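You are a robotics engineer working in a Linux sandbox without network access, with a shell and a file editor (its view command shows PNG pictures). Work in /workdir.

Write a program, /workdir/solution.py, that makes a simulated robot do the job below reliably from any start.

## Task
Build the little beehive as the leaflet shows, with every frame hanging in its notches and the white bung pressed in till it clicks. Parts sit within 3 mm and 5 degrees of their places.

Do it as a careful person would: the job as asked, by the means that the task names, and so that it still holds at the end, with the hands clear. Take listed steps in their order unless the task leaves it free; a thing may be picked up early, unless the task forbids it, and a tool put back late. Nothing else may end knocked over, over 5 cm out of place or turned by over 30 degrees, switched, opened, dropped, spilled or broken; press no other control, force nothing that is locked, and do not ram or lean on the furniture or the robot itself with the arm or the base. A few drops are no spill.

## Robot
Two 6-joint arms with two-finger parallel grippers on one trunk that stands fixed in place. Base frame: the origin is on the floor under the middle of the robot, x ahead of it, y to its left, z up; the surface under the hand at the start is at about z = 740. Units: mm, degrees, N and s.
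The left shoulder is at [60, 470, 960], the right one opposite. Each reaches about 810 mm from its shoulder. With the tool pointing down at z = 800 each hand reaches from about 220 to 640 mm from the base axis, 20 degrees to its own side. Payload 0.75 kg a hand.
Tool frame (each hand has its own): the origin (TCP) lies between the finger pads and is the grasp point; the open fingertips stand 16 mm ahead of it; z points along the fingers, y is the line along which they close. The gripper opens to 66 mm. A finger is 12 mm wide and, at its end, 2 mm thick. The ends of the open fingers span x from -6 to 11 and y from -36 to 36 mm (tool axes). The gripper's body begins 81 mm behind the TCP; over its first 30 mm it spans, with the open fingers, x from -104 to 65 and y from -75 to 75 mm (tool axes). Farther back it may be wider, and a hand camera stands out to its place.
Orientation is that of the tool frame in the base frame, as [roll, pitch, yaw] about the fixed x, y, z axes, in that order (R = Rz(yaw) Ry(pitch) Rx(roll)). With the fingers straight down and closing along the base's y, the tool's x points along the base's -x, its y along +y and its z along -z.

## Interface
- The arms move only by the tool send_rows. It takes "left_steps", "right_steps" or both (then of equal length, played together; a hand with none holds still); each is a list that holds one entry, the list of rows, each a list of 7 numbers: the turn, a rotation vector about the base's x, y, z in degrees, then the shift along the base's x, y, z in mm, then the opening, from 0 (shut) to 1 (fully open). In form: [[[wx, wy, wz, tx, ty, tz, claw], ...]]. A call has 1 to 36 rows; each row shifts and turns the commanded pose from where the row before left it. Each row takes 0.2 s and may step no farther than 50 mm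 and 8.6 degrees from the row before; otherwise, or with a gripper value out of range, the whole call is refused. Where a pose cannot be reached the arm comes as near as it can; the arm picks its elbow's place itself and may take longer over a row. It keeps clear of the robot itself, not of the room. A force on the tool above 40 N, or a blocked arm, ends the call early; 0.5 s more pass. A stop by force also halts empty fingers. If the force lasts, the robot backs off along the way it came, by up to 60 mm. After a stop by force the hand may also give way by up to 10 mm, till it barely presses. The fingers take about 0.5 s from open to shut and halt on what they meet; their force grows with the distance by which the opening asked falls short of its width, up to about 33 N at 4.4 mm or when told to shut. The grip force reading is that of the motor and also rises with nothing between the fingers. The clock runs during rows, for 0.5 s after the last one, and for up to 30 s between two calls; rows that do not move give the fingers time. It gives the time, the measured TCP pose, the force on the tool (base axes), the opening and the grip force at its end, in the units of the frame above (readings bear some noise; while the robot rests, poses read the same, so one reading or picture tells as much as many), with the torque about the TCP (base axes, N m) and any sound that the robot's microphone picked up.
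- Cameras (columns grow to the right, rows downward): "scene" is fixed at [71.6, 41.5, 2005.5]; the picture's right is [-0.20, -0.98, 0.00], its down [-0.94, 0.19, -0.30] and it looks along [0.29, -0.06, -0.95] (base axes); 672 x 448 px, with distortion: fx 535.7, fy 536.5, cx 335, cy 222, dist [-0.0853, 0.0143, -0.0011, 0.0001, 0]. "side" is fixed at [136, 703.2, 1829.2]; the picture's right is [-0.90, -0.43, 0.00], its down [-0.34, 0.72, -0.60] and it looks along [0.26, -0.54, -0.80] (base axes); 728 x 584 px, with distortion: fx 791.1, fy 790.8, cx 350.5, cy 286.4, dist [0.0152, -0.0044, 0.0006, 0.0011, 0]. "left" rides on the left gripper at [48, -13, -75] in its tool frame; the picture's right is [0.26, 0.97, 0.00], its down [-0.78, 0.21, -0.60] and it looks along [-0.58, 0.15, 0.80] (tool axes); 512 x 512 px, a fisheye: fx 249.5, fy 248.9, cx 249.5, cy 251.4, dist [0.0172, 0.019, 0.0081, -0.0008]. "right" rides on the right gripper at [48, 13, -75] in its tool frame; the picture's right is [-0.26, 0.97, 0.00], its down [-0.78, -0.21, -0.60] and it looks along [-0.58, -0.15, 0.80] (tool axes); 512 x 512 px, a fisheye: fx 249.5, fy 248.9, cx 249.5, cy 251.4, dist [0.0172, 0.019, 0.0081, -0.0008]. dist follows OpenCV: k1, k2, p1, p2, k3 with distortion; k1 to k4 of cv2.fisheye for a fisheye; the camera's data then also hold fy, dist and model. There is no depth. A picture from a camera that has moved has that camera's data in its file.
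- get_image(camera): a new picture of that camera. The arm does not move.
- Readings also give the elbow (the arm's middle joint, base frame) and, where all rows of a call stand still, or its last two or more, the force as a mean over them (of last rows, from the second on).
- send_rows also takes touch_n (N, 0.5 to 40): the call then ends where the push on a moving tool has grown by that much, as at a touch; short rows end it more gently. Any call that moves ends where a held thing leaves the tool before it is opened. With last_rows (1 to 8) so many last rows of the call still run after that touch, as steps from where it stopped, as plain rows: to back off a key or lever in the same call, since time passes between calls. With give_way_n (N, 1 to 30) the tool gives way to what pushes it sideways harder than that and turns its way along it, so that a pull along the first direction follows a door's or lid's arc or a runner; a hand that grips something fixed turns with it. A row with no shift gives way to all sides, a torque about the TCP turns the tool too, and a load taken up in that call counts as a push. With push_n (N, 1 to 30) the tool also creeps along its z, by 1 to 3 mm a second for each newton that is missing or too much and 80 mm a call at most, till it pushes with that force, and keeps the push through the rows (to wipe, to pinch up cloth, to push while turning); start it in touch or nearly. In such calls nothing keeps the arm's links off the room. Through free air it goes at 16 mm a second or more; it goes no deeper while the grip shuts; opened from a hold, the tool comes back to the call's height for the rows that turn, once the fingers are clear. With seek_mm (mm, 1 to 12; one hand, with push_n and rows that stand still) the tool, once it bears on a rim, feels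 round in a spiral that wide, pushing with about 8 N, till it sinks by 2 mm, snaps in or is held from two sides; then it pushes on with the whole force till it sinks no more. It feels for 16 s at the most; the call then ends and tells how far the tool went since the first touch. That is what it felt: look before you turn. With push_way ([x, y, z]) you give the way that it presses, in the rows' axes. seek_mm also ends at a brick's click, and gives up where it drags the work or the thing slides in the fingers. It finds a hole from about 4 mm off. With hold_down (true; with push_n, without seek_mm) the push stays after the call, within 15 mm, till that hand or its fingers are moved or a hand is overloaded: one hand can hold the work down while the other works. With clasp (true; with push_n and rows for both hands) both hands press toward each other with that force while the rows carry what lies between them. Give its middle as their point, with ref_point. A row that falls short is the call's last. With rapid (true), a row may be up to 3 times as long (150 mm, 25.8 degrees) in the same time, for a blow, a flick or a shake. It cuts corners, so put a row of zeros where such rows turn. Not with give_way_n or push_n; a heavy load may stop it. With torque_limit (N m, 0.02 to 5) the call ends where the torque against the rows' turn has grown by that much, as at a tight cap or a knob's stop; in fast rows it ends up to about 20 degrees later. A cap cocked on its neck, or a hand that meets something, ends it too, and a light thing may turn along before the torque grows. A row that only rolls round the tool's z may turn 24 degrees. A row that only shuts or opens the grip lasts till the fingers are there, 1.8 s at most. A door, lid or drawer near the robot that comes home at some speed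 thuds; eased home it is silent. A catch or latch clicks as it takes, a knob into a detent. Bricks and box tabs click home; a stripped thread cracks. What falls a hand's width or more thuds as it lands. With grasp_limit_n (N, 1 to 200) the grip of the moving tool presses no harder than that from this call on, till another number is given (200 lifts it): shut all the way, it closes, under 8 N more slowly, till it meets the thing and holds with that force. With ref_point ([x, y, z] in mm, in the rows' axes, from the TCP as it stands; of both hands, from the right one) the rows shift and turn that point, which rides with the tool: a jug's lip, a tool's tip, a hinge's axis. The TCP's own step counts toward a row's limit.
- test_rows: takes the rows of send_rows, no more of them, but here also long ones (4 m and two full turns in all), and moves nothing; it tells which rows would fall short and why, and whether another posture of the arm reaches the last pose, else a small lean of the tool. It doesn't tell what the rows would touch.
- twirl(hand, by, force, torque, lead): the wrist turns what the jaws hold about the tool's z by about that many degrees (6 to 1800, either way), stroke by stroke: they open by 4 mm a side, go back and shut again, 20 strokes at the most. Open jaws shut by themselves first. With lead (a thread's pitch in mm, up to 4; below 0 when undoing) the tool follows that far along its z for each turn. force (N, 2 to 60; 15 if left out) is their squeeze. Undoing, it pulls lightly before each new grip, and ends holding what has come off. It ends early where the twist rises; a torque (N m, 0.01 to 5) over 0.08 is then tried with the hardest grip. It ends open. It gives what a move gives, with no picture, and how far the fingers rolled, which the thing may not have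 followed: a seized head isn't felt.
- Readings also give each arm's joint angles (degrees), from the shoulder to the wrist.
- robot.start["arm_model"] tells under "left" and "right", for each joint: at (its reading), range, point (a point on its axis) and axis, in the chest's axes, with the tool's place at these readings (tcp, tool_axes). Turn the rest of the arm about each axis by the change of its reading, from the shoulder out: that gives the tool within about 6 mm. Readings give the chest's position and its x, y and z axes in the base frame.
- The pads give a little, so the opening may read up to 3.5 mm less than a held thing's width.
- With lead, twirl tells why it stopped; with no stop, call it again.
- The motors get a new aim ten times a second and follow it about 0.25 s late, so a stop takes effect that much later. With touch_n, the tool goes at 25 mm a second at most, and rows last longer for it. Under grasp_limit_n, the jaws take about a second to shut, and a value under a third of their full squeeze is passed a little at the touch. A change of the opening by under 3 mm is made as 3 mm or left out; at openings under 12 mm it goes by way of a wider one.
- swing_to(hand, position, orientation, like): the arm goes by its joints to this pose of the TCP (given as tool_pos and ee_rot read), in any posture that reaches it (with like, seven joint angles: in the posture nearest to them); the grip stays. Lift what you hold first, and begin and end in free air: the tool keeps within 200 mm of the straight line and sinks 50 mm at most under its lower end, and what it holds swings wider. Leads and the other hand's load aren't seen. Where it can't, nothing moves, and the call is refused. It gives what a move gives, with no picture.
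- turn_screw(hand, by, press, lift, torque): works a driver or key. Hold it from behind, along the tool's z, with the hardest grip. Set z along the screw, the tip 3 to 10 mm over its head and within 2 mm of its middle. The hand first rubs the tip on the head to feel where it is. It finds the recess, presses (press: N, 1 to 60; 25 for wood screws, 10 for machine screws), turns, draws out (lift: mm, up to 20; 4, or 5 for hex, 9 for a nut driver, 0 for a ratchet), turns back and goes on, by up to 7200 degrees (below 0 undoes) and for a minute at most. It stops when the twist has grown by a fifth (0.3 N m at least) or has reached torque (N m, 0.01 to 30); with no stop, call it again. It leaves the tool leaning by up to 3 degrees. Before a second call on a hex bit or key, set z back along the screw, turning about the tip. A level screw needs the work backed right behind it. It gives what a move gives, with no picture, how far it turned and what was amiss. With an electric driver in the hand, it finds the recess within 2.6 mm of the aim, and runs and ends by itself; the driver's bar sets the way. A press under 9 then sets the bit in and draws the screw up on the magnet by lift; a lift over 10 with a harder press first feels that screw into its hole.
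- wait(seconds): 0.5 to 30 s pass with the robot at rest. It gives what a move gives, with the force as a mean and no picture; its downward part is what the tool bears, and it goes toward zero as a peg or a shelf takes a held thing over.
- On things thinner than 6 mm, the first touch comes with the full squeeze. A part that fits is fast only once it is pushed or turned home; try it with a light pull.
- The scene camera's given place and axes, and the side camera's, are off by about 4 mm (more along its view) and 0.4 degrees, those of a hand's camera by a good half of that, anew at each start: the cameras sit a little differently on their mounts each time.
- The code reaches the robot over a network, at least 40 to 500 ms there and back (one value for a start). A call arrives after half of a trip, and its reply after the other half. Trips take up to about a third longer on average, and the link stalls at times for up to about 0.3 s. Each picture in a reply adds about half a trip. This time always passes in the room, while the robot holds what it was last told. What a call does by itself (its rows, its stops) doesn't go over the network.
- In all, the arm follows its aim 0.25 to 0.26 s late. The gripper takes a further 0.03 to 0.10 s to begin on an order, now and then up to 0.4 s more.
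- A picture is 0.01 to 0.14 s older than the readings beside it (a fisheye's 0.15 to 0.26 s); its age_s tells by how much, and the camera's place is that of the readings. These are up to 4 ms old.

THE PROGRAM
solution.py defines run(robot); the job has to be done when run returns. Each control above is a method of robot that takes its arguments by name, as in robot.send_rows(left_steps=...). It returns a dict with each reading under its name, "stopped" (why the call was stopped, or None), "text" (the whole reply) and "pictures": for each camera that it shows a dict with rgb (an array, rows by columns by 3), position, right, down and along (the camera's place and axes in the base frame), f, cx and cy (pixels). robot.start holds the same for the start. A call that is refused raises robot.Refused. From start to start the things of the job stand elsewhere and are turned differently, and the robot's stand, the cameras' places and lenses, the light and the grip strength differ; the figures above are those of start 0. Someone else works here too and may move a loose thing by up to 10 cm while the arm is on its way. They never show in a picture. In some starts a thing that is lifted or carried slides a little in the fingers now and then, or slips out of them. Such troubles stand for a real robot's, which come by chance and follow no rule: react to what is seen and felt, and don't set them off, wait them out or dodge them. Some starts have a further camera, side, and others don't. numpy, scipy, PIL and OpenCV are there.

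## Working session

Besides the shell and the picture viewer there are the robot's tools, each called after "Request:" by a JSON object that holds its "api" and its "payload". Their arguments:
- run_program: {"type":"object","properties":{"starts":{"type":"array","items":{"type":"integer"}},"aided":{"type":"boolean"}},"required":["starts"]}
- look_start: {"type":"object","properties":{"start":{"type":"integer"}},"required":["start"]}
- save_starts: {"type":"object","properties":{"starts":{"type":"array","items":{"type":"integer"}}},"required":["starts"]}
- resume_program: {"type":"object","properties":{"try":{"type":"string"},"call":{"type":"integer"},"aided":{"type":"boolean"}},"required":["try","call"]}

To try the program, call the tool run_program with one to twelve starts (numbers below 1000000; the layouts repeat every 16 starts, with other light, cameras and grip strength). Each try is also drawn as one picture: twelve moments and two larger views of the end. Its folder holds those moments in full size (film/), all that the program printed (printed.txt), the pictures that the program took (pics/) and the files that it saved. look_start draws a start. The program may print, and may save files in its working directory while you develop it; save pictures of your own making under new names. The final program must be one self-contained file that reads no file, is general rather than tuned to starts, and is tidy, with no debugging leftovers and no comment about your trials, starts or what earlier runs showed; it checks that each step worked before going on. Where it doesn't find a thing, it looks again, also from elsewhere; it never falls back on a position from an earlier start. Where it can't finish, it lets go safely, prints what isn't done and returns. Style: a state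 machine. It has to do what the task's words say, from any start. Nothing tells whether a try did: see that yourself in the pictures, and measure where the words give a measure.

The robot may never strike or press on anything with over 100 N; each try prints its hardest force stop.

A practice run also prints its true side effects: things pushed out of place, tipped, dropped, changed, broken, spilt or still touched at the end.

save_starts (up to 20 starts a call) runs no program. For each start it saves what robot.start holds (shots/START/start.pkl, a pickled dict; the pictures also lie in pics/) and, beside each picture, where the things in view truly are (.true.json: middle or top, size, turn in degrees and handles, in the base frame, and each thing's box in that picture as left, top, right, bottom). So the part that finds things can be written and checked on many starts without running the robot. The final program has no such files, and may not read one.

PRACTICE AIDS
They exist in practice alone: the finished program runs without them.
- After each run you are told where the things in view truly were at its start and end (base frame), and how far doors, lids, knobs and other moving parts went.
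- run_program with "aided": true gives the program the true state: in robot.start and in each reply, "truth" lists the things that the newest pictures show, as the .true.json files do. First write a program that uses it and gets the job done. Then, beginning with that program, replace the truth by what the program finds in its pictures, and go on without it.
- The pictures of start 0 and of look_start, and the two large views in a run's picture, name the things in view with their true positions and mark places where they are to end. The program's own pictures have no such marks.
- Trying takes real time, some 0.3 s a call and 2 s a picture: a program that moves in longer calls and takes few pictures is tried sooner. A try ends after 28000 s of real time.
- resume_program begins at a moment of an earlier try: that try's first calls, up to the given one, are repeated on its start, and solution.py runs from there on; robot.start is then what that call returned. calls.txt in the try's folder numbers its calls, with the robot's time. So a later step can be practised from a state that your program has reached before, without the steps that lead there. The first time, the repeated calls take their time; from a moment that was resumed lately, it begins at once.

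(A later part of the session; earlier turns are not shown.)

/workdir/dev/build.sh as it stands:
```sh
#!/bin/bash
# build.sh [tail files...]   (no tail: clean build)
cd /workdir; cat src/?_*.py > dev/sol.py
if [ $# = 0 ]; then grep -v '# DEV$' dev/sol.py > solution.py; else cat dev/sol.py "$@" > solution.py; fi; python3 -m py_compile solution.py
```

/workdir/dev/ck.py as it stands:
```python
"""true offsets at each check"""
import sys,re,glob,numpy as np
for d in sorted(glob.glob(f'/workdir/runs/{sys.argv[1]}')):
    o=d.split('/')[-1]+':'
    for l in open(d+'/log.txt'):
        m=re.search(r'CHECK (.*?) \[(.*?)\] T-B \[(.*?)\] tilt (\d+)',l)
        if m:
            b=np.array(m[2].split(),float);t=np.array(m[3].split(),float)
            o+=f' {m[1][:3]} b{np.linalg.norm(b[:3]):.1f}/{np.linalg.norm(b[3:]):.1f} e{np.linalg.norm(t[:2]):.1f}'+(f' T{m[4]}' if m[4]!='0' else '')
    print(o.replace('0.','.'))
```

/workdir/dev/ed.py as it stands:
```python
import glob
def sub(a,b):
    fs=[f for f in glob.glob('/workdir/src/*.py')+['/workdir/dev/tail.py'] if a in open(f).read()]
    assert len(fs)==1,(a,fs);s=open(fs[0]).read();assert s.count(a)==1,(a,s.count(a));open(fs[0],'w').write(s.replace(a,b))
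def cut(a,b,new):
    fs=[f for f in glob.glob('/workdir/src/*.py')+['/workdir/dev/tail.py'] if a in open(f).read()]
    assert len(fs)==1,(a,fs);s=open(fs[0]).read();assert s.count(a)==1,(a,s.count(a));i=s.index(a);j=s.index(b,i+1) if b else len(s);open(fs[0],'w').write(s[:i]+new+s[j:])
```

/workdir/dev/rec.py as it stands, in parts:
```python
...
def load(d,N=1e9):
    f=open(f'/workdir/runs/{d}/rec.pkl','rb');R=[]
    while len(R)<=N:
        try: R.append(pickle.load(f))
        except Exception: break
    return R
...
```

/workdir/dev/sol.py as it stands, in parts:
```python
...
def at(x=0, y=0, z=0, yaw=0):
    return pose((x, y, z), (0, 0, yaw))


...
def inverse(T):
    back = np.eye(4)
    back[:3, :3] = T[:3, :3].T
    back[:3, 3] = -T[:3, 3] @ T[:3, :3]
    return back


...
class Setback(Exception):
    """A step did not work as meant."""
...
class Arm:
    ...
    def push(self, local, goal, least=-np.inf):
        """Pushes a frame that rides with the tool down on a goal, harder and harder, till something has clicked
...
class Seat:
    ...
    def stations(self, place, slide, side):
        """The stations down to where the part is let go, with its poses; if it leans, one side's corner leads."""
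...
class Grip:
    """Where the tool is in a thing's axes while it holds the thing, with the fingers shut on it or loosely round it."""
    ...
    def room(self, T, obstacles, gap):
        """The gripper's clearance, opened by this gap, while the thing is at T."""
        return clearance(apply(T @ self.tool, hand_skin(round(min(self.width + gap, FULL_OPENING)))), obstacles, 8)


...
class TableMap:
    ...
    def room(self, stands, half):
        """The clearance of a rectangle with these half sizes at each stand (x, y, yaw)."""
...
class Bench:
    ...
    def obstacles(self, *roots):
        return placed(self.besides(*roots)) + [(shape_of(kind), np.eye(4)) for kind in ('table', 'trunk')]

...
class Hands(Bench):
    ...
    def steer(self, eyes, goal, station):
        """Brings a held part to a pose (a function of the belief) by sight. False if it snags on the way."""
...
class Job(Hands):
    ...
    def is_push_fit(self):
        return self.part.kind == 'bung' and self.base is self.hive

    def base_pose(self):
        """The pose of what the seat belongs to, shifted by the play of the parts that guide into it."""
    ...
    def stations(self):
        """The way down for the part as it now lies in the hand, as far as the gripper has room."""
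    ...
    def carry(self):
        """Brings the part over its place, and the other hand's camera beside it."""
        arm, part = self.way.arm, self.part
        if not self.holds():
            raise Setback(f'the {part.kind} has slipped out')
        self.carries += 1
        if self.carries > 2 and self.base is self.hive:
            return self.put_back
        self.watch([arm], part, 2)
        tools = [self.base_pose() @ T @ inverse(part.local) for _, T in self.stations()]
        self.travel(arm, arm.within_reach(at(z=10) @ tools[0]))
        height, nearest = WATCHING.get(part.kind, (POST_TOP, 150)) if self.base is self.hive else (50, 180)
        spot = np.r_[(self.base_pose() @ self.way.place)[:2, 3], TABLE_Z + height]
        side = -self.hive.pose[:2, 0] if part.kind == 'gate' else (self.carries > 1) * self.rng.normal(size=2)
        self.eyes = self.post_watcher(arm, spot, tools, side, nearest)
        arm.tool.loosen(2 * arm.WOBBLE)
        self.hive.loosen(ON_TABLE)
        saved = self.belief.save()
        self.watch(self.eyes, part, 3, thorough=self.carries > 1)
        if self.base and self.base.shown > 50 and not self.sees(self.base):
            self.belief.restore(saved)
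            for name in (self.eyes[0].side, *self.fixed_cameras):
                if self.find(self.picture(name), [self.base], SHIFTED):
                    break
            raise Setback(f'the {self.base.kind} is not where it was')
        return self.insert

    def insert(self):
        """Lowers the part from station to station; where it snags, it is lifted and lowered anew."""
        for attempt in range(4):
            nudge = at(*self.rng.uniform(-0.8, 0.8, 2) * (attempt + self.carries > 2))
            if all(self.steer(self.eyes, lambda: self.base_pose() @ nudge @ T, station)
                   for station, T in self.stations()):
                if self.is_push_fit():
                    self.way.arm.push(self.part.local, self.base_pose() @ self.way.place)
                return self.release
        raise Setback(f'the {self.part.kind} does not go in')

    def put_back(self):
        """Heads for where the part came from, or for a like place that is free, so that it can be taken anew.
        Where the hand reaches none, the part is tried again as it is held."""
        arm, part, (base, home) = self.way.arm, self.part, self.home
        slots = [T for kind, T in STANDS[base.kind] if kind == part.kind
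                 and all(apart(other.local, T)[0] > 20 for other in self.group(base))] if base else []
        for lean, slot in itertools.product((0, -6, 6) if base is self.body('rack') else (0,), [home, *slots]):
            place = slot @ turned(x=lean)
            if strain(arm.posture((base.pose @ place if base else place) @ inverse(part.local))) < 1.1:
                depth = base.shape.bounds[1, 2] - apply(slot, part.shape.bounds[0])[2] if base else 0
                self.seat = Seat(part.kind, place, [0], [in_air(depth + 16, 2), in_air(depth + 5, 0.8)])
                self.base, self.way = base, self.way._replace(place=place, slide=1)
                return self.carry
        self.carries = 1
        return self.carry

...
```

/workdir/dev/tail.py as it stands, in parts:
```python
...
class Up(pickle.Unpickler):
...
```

```bash
cd /workdir/dev; r=$(ls ../runs | tail -1); ./lg $r 219 230 all | cut -c1-150; ./gl 40
```

```text
219 RESUMED 034_start208/carry0219
219 == survey side wall
219 == carry side wall
220 look left.6 lea.0 roo1.0 sid.1 sid.5 flo.6
224 look right.7 left1.0 lea.7 roo.9 sid.9 sid.7 cra1.0 fee.1 flo.8 blo.9 gat.9
224 == insert side wall
228 look right.7 left.9 lea.5 roo.8 sid.9 sid.7 cra.7 fee.2 flo.8 blo.8 gat.9
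228 z140 [-.9 .3 1.1 -.1 .3 .2] hand [11.2 -29.6 7.8] Fz .1 T-B [-.0 1.0 .0] tilt 4
219 t0 == survey side wall 
219 t0 == carry side wall 
224 t446 == insert side wall 
228 t458 z140 miss [-0.9 0.3 1.1 -0.1 0.3 0.2] Fz 0.1 T-B [-0.0 1.0 0.0] tilt 4
234 t466 z140 miss [-2.7 -0.7 -1.7 -0.3 1.8 -0.1] Fz 0.0 T-B [ 0.8 1.0 -1.1] tilt 3
239 t473 z140 miss [ 1.2 0.4 0.3 -0.3 -0.5 0.0] Fz -2.8 T-B [-0.2 0.4 -1.3] tilt 5
243 t478 z140 miss [-0.2 0.3 -1.4 -0.0 -0.3 -0.1] Fz -4.0 T-B [ 0.1 0.3 -0.5] tilt 4
246 t481 z127 miss [-0.8 -0.0 -1.4 0.2 0.2 -0.0] Fz 0.8 T-B [-0.1 0.3 -1.0] tilt 4
252 t490 z125 miss [ 1.4 -0.5 0.9 0.5 -0.0 0.0] Fz 0.6 T-B [-0.3 0.6 -0.4] tilt 4
256 t495 z125 miss [-0.3 0.5 -2.1 0.7 0.5 0.1] Fz -1.1 T-B [-0.5 0.1 -0.3] tilt 4
259 t498 z112 miss [ 0.0 0.8 -0.4 0.2 -0.2 0.4] Fz 0.6 T-B [-0.6 -0.2 -0.6] tilt 3
262 t501 z88 miss [-0.5 0.3 -2.2 0.1 0.0 0.1] Fz 0.3 T-B [-0.4 0.3 -0.8] tilt 1
265 t505 z45 miss [ 1.3 -2.2 16.8 -0.7 -0.6 0.4] Fz 6.4 T-B [-0.3 1.8 -0.8] tilt 1
268 t509 z45 miss [-1.4 -2.2 16.8 -0.8 0.6 0.9] Fz 18.0 T-B [-0.2 0.6 -2.8] tilt 1
274 t522 z140 miss [ 3.8 0.2 -0.6 -0.0 -2.4 0.1] Fz -2.2 T-B [-0.4 -0.5 -1.2] tilt 1
280 t530 z140 miss [-0.2 -0.2 -0.8 0.4 0.0 0.1] Fz -1.1 T-B [ 0.6 -0.2 -1.1] tilt 3
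285 t537 z127 miss [ 0.5 1.0 0.1 0.4 -0.2 -0.1] Fz -1.4 T-B [-0.0 -0.1 -1.5] tilt 3
290 t544 z125 miss [-0.4 0.2 0.2 -0.1 -0.1 0.0] Fz -0.6 T-B [-0.1 1.3 -0.6] tilt 3
293 t547 z112 miss [ 0.2 0.5 -0.6 -0.1 0.0 0.2] Fz -0.6 T-B [-0.4 0.5 -1.3] tilt 2
296 t550 z88 miss [0.5 0.5 0.2 0.1 0.1 0.1] Fz -1.2 T-B [-0.6 0.5 -1.2] tilt 1
303 t562 z140 miss [-1.6 0.5 -0.1 0.2 1.3 0.2] Fz -3.4 T-B [ 0.1 0.5 -0.7] tilt 3
309 t571 z140 miss [-0.5 0.3 -0.2 0.2 0.4 0.2] Fz -3.6 T-B [ 0.3 -0.2 -0.7] tilt 4
312 t574 z127 miss [ 0.5 -0.1 0.1 -0.2 -0.4 -0.0] Fz -0.5 T-B [ 0.5 -0.2 -0.5] tilt 4
318 t582 z125 miss [0.3 0.1 0.6 0.6 0.0 0.4] Fz 0.3 T-B [-0.0 -0.3 -1.0] tilt 4
321 t586 z112 miss [ 1.6 0.4 0.7 0.0 -0.4 -0.0] Fz 0.3 T-B [-0.6 0.0 -0.7] tilt 3
324 t589 z88 miss [-0.8 0.3 -1.9 0.0 0.1 -0.0] Fz -0.1 T-B [-0.6 -0.8 -1.1] tilt 1
332 t603 z140 miss [ 0.5 0.5 0.4 0.0 -0.4 0.4] Fz -2.0 T-B [ 0.4 0.4 -1.3] tilt 3
335 t606 z140 miss [ 0.1 -0.0 -0.2 0.2 -0.2 0.2] Fz -0.8 T-B [-0.2 0.5 -0.7] tilt 3
338 t609 z127 miss [0.6 0.6 0.1 0.1 0.1 0.2] Fz -1.0 T-B [-0.5 0.4 -0.5] tilt 3
344 t617 z125 miss [ 0.8 0.2 0.9 -0.3 -0.1 0.0] Fz -0.8 T-B [ 0.4 0.3 -1.3] tilt 3
347 t621 z112 miss [ 0.2 0.4 -0.9 0.1 -0.1 0.1] Fz -0.1 T-B [ 0.1 0.1 -1.0] tilt 2
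350 t624 z88 miss [ 0.0 0.0 -0.0 -0.3 -0.2 0.1] Fz -0.4 T-B [-0.1 0.9 -1.0] tilt 1
353 t628 TROUBLE the side wall does not go in
353 t628 == recover side wall 
358 t640 == carry side wall 
358 t640 == carry side wall 
364 t656 == insert side wall 
369 t670 z29 miss [ 1.0 -0.0 -0.0 0.1 -0.7 -0.1] Fz 0.0 T-B [2.4 0.8 0.4] tilt 1
375 t679 z18 miss [ 0.9 0.1 0.1 0.0 -0.6 -0.1] Fz -0.3 T-B [1.7 1.5 0.3] tilt 1
381 t688 z18 miss [-0.3 0.2 -0.3 -0.2 -0.5 -0.0] Fz -1.2 T-B [ 1.7 1.3 -0.3] tilt 1
```

```bash
cd /workdir/dev; ./lg 036_start208; ./lg 036_start208 381 470 all | grep -v 'look' | cut -c1-130 | head -30;  ./lg 036_start208 381 400 all | grep 'look' | cut -c1-130 | head
```

```text
036_start208:x29 <353 side wall does not go in> 358:PUT_BACx20 <448 side wall does not go in>x16 <509 side wall does not go in>x17 <577 side wall does not go in>x8 628:sidL50x9 END 686 t1135 cpu85
381 z18 [-.3 .2 -.3 -.2 -.5 -.0] hand [12.1 -31.5 10.5] Fz -1.2 T-B [1.7 1.3 -.3] tilt 1
384 z1 [1.3 3.6 12.8 .2 -.9 .2] hand [12.1 -31.5 10.7] Fz 6.1 T-B [1.8 1.1 .2] tilt 2
387 z1 [1.8 4.5 13.0 .4 -1.4 .6] hand [12.3 -31.5 10.6] Fz 18.5 T-B [1.7 -.0 -.0] tilt 2
392 z29 [.0 -1.0 .3 -.1 -.2 -.1] hand [12.5 -31.6 10.4] Fz -3.7 T-B [2.5 .8 .0] tilt 1
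397 z18 [.1 -.2 -.2 -.1 -.5 -.2] hand [12.2 -31.6 10.5] Fz -1.3 T-B [2.2 1.5 .5] tilt 1
400 z1 [2.8 4.6 12.8 .3 -1.4 .5] hand [12.0 -31.4 10.7] Fz 7.4 T-B [2.0 .6 .1] tilt 2
403 z1 [3.0 3.7 12.9 .8 -1.5 .4] hand [11.6 -31.5 10.6] Fz 16.8 T-B [2.1 1.1 .0] tilt 2
407 z29 [-.0 .4 -.4 .2 -.3 .3] hand [11.9 -31.6 10.5] Fz -3.2 T-B [2.7 .8 -.4] tilt 1
413 z18 [-.3 -.4 -.8 -.0 .1 .1] hand [11.7 -31.7 10.6] Fz -1.7 T-B [2.2 .7 -.1] tilt 1
416 z1 [1.0 3.7 13.3 .2 -.6 .4] hand [11.8 -31.8 10.6] Fz 6.6 T-B [2.3 .8 -.5] tilt 1
419 z1 [1.6 4.7 13.3 .5 -1.1 .5] hand [11.9 -31.7 10.7] Fz 19.3 T-B [1.6 .6 .5] tilt 2
423 z29 [.6 -1.1 -.8 -.5 -.2 -.0] hand [12.1 -31.6 10.6] Fz -4.2 T-B [2.1 .7 -.2] tilt 2
429 z18 [1.1 .2 1.7 -.2 -.3 -.1] hand [12.1 -31.6 10.5] Fz -.9 T-B [2.0 .9 .3] tilt 1
435 z18 [-.1 -.5 -.3 -.3 .3 -.3] hand [11.9 -31.6 10.5] Fz -.3 T-B [1.6 1.2 .4] tilt 1
438 z18 [-.0 -.5 -.4 -.5 .1 .2] hand [11.7 -31.6 10.4] Fz -.5 T-B [2.2 1.5 -.6] tilt 1
442 z18 [-.1 -.1 -.8 -.2 .0 .0] hand [11.7 -31.6 10.5] Fz -2.4 T-B [2.2 1.4 -.2] tilt 1
445 z1 [2.1 3.9 12.8 .5 -.9 .3] hand [11.7 -31.7 10.5] Fz 6.0 T-B [1.8 .9 -.1] tilt 1
448 z1 [2.3 4.4 12.9 .7 -.9 .3] hand [11.8 -31.7 10.6] Fz 16.0 T-B [1.5 1.0 -.2] tilt 1
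448 TROUBLE the side wall does not go in
448 == recover side wall
453 == carry side wall
458 == insert side wall
461 z29 [-.5 -.3 -.7 -.1 .1 -.2] hand [11.3 -31.2 10.6] Fz .6 T-B [2.3 1.5 -.2] tilt 1
464 z18 [-.1 .3 .1 -.0 -.1 .1] hand [11.3 -31.2 10.6] Fz -.1 T-B [2.5 2.0 -.1] tilt 1
467 z1 [2.6 3.9 13.5 .6 -1.0 .4] hand [11.4 -31.1 10.7] Fz 7.6 T-B [2.5 1.4 -.7] tilt 1
470 z1 [3.1 4.7 13.3 .3 -1.0 .2] hand [11.8 -31.3 10.6] Fz 16.8 T-B [2.3 1.6 .5] tilt 1
381 look right.8 left.7 lea1.0 rac.7 sid.9 sid.8 end.9 ent.8 cra.7 fra.7 fra.7 fra.7 fra.5 exc1.0 flo.8 blo.8 bun.7
384 look right.8 left.7 lea1.0 rac.8 sid.8 sid.6 end.9 ent.9 cra.7 fra.8 fra.8 fra.7 fra.5 exc1.0 flo.8 blo.5 bun.7
387 look right.8 left.7 lea1.0 rac.7 sid.8 sid.6 end.9 ent.9 cra.7 fra.8 fra.8 fra.7 fra.5 exc1.0 flo.8 bun.8
392 look right.8 left.7 lea1.0 rac.8 sid.8 sid.7 end.9 ent.9 cra.7 fra.7 fra.7 fra.7 fra.5 exc1.0 flo.8 blo.8 bun.7
397 look right.8 left.7 lea1.0 rac.8 sid.8 sid.8 end.9 ent.8 cra.7 fra.7 fra.7 fra.7 fra.5 exc1.0 flo.8 blo.8 bun.8
400 look right.8 left.7 lea1.0 rac.8 sid.8 sid.7 end.9 ent.9 cra.7 fra.8 fra.8 fra.7 fra.5 exc1.0 flo.8 bun.8
```

```bash
cd /workdir/dev; cat > /tmp/e5.py <<'EOF'
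import sys; sys.path.insert(0,'/workdir/dev')
from ed import *
cut('''        for attempt in range(4):
            nudge''','''    def put_back(self):''','''        arm, part = self.way.arm, self.part
        grip, lowest = Grip(inverse(part.local), self.way.grip.width), self.base_pose() @ self.stations()[-1][1]
        if self.base is self.hive and grip.room(lowest, self.obstacles(part), 0) < -4:
            raise Setback(f'the {part.kind} has slid too far in the fingers')
        for attempt in range(4):
            nudge = at(*self.rng.uniform(-0.7, 0.7, 2) * min(self.carries, 2) * (attempt + self.carries > 2))
            if all(self.steer(self.eyes, lambda: self.base_pose() @ nudge @ T, station)
                   for station, T in self.stations()):
                if self.is_push_fit():
                    arm.push(part.local, self.base_pose() @ self.way.place)
                return self.release
        raise Setback(f'the {part.kind} does not go in')

''')
sub('''                self.base, self.way = base, self.way._replace(place=place, slide=1)
''','''                self.base, self.way, self.carries = base, self.way._replace(place=place, slide=1), 0
''')
EOF
python3 /tmp/e5.py; awk 'length>120 && !/# DEV$/ {print FILENAME":"FNR": "$0}' ../src/*.py; ./build.sh dev/tail.py; export OMP_NUM_THREADS=1 OPENBLAS_NUM_THREADS=1; cat > /tmp/t5.py <<'EOF'
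import sys;sys.path.insert(0,'/workdir/dev')
from sn import *
import glob
R=collections.defaultdict(list)
for f in glob.glob('/workdir/runs/034*/insert*.pkl')+glob.glob('/workdir/runs/028*/insert*.pkl'):
    J=Up(open(f,'rb')).load();p=J.part
    if J.base is J.hive: R[p.kind].append(Grip(inverse(p.local),J.way.grip.width).room(J.base_pose()@J.stations()[-1][1],J.obstacles(p),0))
for k,v in R.items(): print(k,len(v),np.sort(v)[:4])
EOF
python3 /tmp/t5.py; cat fin.py; python3 ck.py '034*' | tail -15; ./lg 034_start214 465 530 | cut -c1-120
```

```text
frame 88 [2.2 2.3 2.5 2.5]
crown board 24 [7.2 7.4 7.5 7.6]
gate 22 [0.7 1.2 1.9 2.2]
side wall 50 [-2.5 -2.5  0.8  0.9]
entrance wall 22 [3.2 4.3 4.7 5.9]
feeder 23 [1.4 2.2 2.4 2.4]
end wall 22 [2.2 2.3 2.4 3.1]
excluder 22 [3.9 4.6 5.5 5.7]
bung 22 [6.6 6.7 6.9 7.2]
roof 22 [8 8 8 8]
"""fin.py file : each line 'start | kind x y z yaw; ...'"""
import sys,numpy as np
SEAT={'s':[(0,62,802),(0,-62,802)],'e':[(107,0,802)],'n':[(-111,0,802)],'w':[(x,0,809) for x in(24,-10,-44,-78)],'q':[(48,0,803)],'f':[(77,0,794)],'g':[(-124,0,778)],'c':[(0,0,863)],'r':[(0,0,876)],'b':[(76,0,862)]}
YAW={'s':(0,360),'e':(-90,180),'n':(-90,360),'w':(0,180),'q':(0,180),'f':(0,180),'g':(-90,360),'c':(0,360),'r':(0,180),'b':(0,1)}
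N={'s':2,'w':4}
for line in open(sys.argv[1]):
    s,rest=line.split('|');it=[(p.split()[0],*map(float,p.split()[1:])) for p in rest.split(';')]
    _,x,y,z,a=it[0];c,sn=np.cos(np.radians(a)),np.sin(np.radians(a));o=np.array([x+20*c,y+20*sn]);worst=(0,'');wa=(0,'')
    for k,x,y,z,b in it[1:]:
        d=np.array([x,y])-o;p=np.array([c*d[0]+sn*d[1],-sn*d[0]+c*d[1],z]);e=min(np.linalg.norm(p-q) for q in SEAT[k]);worst=max(worst,(round(float(e),1),k))
        m=YAW[k][1];wa=max(wa,(abs((b-a-YAW[k][0]+m/2)%m-m/2),k))
    print(s,'worst mm',worst,'deg',wa,'not listed:',[k for k in SEAT if sum(i[0]==k for i in it[1:])<N.get(k,1)])
034_start208: bun b1.6/.0 e6.0 sid b.7/.4 e1.2 sid b.4/.4 e34.8
034_start209: sid b.5/.7 e.6 sid b.3/.4 e.5 end b1.0/.6 e1.4 ent b.4/.4 e.6 gat b1.0/2.5 e1.1 T2 fee b2.2/.4 e1.2 exc b.8/.4 e.2 fra b.9/.6 e.8 fra b.7/.6 e.6 fra b.9/.2 e1.6 fra b1.7/.1 e.7 cro b.9/.0 e.5 bun b1.6/.2 e.3 T1 bun b1.0/.4 e.8 T2 roo b1.1/.2 e.7
034_start210: fee b.1/.3 e2.2 sid b.4/.8 e.6 sid b.4/.4 e1.4 end b.4/.1 e1.9 ent b.7/.2 e.4 gat b1.3/2.3 e1.1 T2 fee b.9/.4 e.6 exc b.3/.5 e.6 fra b.9/.2 e.8 fra b.9/.3 e.4 fra b.9/.3 e.5 fra b.7/.2 e.4 cro b.7/.1 e1.4 bun b1.2/.1 e1.3 T4 bun b.7/.5 e.4 roo b1.0/.1 e.5
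034_start211: sid b.6/.6 e.9 sid b.4/.1 e.4 end b.6/.5 e1.2 ent b.3/.3 e.9 gat b.8/.5 e.8 T2 fee b.3/.3 e.2 exc b.9/1.0 e.7 fra b.3/.5 e.6 fra b.8/.8 e.9 fra b.4/.4 e.6 fra b.9/.7 e.4 cro b.9/.0 e.4 bun b1.1/.1 e.8 bun b.9/.5 e.4 roo b1.3/.1 e.7
034_start212: sid b1.1/.2 e.8 sid b.5/.3 e.6 end b.5/.5 e.3 ent b.7/.3 e.3 gat b.5/.5 e1.7 T2 fee b1.2/.4 e.8 exc b.5/.2 e.8 fra b1.2/.6 e1.0 fra b1.2/.2 e1.1 fra b1.1/.2 e.4 fra b1.2/.4 e.5 cro b1.0/.2 e.8 bun b1.9/.4 e.6 T4 bun b1.3/.1 e.9 roo b1.1/.2 e.8
034_start213: sid b.2/.4 e1.5 sid b1.0/.3 e.5 end b.7/.6 e.2 ent b.5/.1 e1.4 gat b.9/.8 e.4 T1 fee b.3/.1 e.2 exc b.9/.0 e.8 fra b2.0/.2 e.5 fra b1.9/.3 e.9 fra b1.0/.6 e.4 fra b1.4/.4 e1.0 cro b.9/.1 e1.0 bun b1.1/.1 e.6 bun b1.1/.6 e.7 roo b1.4/.0 e1.9
034_start214: sid b.6/.7 e.9 sid b.5/.3 e.9 end b.5/.4 e.4 ent b.5/.2 e.2 gat b1.0/.5 e1.2 T1 fee b2.4/.2 e1.8 exc b.5/.7 e.7 fra b.7/.4 e.7 fra b1.6/.8 e3.4 fra b1.0/.2 e1.1 fra b.4/.3 e1.8 cro b.5/.4 e.7 bun b.5/.1 e1.3 bun b.4/.3 e1.5 roo b1.2/.2 e2.0
034_start215: fee b.5/.3 e1.2 sid b.9/.2 e.4 sid b.6/.4 e.2 end b.8/.4 e1.3 ent b.7/.2 e.7 gat b.8/.3 e1.0 T1 fee b.3/.2 e.4 exc b.9/.4 e1.9 fra b1.9/.6 e.3 fra b.7/.7 e.9 fra b1.1/.3 e1.1 fra b.5/.4 e.8 cro b.6/.2 e.1 bun b1.1/.2 e1.1 T3 bun b.5/.1 e.7 roo b.8/.2 e.3
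034_start220: fee b1.1/.4 e3.0 sid b.9/.2 e.3 sid b.9/.2 e1.4 end b1.0/.5 e.1 ent b.5/.2 e.5 gat b.5/.8 e.7 T1 fee b.6/.2 e1.1 exc b2.4/.3 e.9 fra b.7/.4 e.3 fra b.8/.4 e.6 fra b1.3/.8 e.2 fra b.6/.1 e1.3 cro b1.0/.1 e.2 bun b.9/.1 e1.4 T1 bun b.4/.5 e1.3 roo b1.2/.1 e.9
034_start221: sid b.8/.3 e1.1 sid b.4/.3 e1.3 end b.7/.5 e1.5 ent b.3/.3 e.2 gat b1.1/.6 e.7 T1 fee b.2/.4 e.8 exc b1.1/.5 e.8 fra b1.2/.5 e.8 fra b1.1/.2 e.5 fra b1.6/.0 e.4 fra b1.1/.3 e.2 cro b.7/.1 e.8 bun b.7/.0 e1.9 bun b.6/.1 e1.7 roo b.7/.2 e.7
034_start222: sid b.5/.3 e.9 bun b1.4/.0 e3.0 sid b.4/.2 e.6 end b.2/.4 e.8 ent b.4/.3 e.1 gat b.7/.4 e.8 T1 fee b1.1/.2 e.7 exc b1.4/.0 e.9 fra b.7/.5 e.5 fra b1.8/.2 e1.1 fra b1.6/.3 e.6 fra b1.3/.1 e.2 cro b.4/.3 e.4 bun b.9/.1 e.6 T1 bun b.7/.6 e.8 roo b1.5/.1 e.8
034_start223: sid b.2/.1 e.6 sid b.8/.3 e1.1 end b.5/.4 e2.1 ent b.5/.1 e.5 gat b.4/.5 e.2 T1 fee b.3/.3 e.9 exc b.9/.9 e.4 fra b1.4/.4 e.9 fra b1.2/.6 e1.1 fra b1.0/.7 e.9 fra b1.3/.7 e.5 cro b.6/.1 e.7 bun b.7/.1 e1.2 T2 bun b.5/.5 e1.1 roo b1.1/.2 e.8
465 plan 1 [465.3 67.1 -118.6]
465 == take frame left grip [-.0 -9.4 6.1] tilt 10 lean 0 slide .0 cost .0
477 == carry frame
481 == insert frame
483 z98 [.0 .2 -1.2 .1 -.0 -.0] hand [1.1 .5 -.2] Fz 3.1 T-B [-.1 1.8 -.3] tilt 0
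485 z50 [-.2 -.1 .5 .0 .0 -.1] hand [1.0 .4 -.3] Fz -1.6 T-B [-.3 .9 -.0] tilt 0
490 z13 [-1.2 -.0 -.8 -.2 .4 .2] hand [1.1 .3 -.3] Fz -1.1 T-B [-.4 1.4 -.7] tilt 1
493 z13 [-.3 -.2 -.6 -.3 .4 .0] hand [1.0 .3 -.3] Fz -2.4 T-B [.1 1.2 -.9] tilt 1
495 z-0 [.1 1.2 1.2 1.2 .3 -.1] hand [.2 .2 -1.4] Fz .6 T-B [-.0 .1 -.7] tilt 0
497 z-0 [-.0 -.3 1.4 2.1 -.6 -.4] hand [.1 -.2 -3.1] Fz 3.8 T-B [.5 -.8 -1.9] tilt 1
500 z98 [-.0 .4 -3.2 -1.3 .0 .1] hand [.1 .3 -1.6] Fz -3.5 T-B [.0 .5 -.3] tilt 2
502 z50 [.1 -.6 -2.0 -.6 .1 -.0] hand [.6 .3 -1.3] Fz -2.6 T-B [.0 1.0 -.5] tilt 1
504 z13 [.1 -.0 .3 -.1 .1 .1] hand [.5 .3 -1.3] Fz -1.2 T-B [-.5 .9 -.8] tilt 1
506 z-0 [.1 -.1 1.6 1.9 .1 -.1] hand [.5 -.1 -3.1] Fz .7 T-B [-.5 -.4 -1.2] tilt 1
509 z98 [.3 .7 -.6 -1.0 -.1 .1] hand [.6 .3 -1.7] Fz -.2 T-B [.4 1.1 -.9] tilt 2
511 z50 [.3 -.7 -.3 -.4 -.2 -.0] hand [1.0 .3 -1.4] Fz .0 T-B [.3 2.1 -.2] tilt 1
516 z13 [.3 -1.4 -.9 .1 -.0 -.2] hand [1.3 .1 -2.0] Fz .1 T-B [.1 1.1 -.6] tilt 1
518 z13 [-.1 -.8 -.2 .7 -.2 -.1] hand [1.7 -.1 -2.4] Fz .5 T-B [.7 1.5 -1.3] tilt 1
520 z13 [-.2 -.7 .0 1.0 -.2 -.1] hand [2.0 -.3 -2.6] Fz .4 T-B [.3 1.9 -1.5] tilt 1
522 z-0 [.4 .0 2.8 1.2 .0 .0] hand [2.2 -.6 -3.6] Fz -.5 T-B [-.2 1.1 -1.3] tilt 1
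524 z-0 [.6 .3 1.3 .2 -.2 -.1] hand [2.0 -.6 -4.6] Fz 2.7 T-B [-.1 2.9 -.8] tilt 1
524 == release frame
527 == check frame
529 CHECK frame [.8 -.1 1.4 .3 -.0 .7] T-B [-.2 3.4 -1.9] tilt 0
529 == choose frame
530 plan 1 [465.6 67.2 -118.5]
530 == take frame left grip [-.0 -9.4 6.1] tilt 10 lean 0 slide .0 cost .0
```

```bash
cd /workdir; ls; wc -l src/*.py; ls dev; ls -d /workdir/runs/* 2>/dev/null | tail -20; ls /tmp/*.py /tmp/src_* 2>/dev/null
```

```text
__pycache__
dev
pics
runs
shots
solution.py
src
start0
    88 src/a_base.py
   194 src/b_kit.py
   161 src/c_belief.py
   314 src/d_sight.py
   137 src/e_find.py
   273 src/f_arm.py
   168 src/g_grips.py
   165 src/h_plan.py
   312 src/i_bench.py
   162 src/j_hands.py
   389 src/k_job.py
  2363 total
a.png
b.png
b1.py
b2.py
ba.pkl
bg.py
bi.py
bu.py
build.sh
bw.py
c1.py
chaos.py
ck.py
co.npy
co.py
co2.py
cq.py
d1.py
d2.py
d3.py
d4.py
e1.py
e2.py
e3.py
e4.py
e5.py
e6.py
ed.py
f1.py
f2.py
fin.py
fit0.py
fr.py
fr2.py
fr3.py
g1.py
g2.py
g3.py
geo0.py
gl
hull.npy
jl
k1.py
k2.py
kin.py
l1.py
lat.py
lat2.py
lg
lk
log.txt
m0.png
m1.png
m2.py
mk.py
mod0.py
mont.py
mot0.py
mv.py
of.py
of2.py
of3.py
ov.py
p1.py
p2.py
params.json
pl.py
plot.py
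probe.py
q1.py
q2.py
r1.py
r10.py
r2.py
r3.py
r4.py
r5.py
r6.py
r7.py
r8.py
r9.py
rc.py
rec.py
resume.txt
rp.py
rs
rt.py
rw.py
sh.py
sim.py
sl.py
slice.py
sm.py
sn.py
sol.py
st.py
st2.py
t.py
t1.py
t2.py
t3.py
t4.py
t5.py
t6.py
tab.py
tail.py
tr.py
v.py
z.py
zoom.py
/workdir/runs/028_start206
/workdir/runs/029_start183
/workdir/runs/030_start183
/workdir/runs/031_start180
/workdir/runs/032_start206
/workdir/runs/033_start187
/workdir/runs/034_start208
/workdir/runs/034_start209
/workdir/runs/034_start210
/workdir/runs/034_start211
/workdir/runs/034_start212
/workdir/runs/034_start213
/workdir/runs/034_start214
/workdir/runs/034_start215
/workdir/runs/034_start220
/workdir/runs/034_start221
/workdir/runs/034_start222
/workdir/runs/034_start223
/workdir/runs/035_start208
/workdir/runs/036_start208
/tmp/after_reflow.py
/tmp/before_reflow.py
/tmp/chaos_sol.py
/tmp/e.py
/tmp/e1.py
/tmp/e2.py
/tmp/e3.py
/tmp/e4.py
/tmp/e5.py
/tmp/solution_023.py
/tmp/t.py
/tmp/t1.py
/tmp/t2.py
/tmp/t3.py
/tmp/t4.py
/tmp/t5.py

/tmp/src_014:
a_base.py
b_kit.py
c_belief.py
d_sight.py
e_find.py
f_arm.py
g_grips.py
h_plan.py
i_bench.py
j_hands.py
k_job.py

/tmp/src_020:
a_base.py
b_kit.py
c_belief.py
d_sight.py
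e_find.py
f_arm.py
g_grips.py
h_plan.py
i_bench.py
j_hands.py
k_job.py

/tmp/src_021:
a_base.py
b_kit.py
c_belief.py
d_sight.py
e_find.py
f_arm.py
g_grips.py
h_plan.py
i_bench.py
j_hands.py
k_job.py

/tmp/src_023:
a_base.py
b_kit.py
c_belief.py
d_sight.py
e_find.py
f_arm.py
g_grips.py
h_plan.py
i_bench.py
j_hands.py
k_job.py

/tmp/src_028:
a_base.py
b_kit.py
c_belief.py
d_sight.py
e_find.py
f_arm.py
g_grips.py
h_plan.py
i_bench.py
j_hands.py
k_job.py

/tmp/src_034:
a_base.py
b_kit.py
c_belief.py
d_sight.py
e_find.py
f_arm.py
g_grips.py
h_plan.py
i_bench.py
j_hands.py
k_job.py

/tmp/src_v1:
a_base.py
b_kit.py
c_belief.py
d_sight.py
e_find.py
f_arm.py
g_grips.py
h_plan.py
i_bench.py
```

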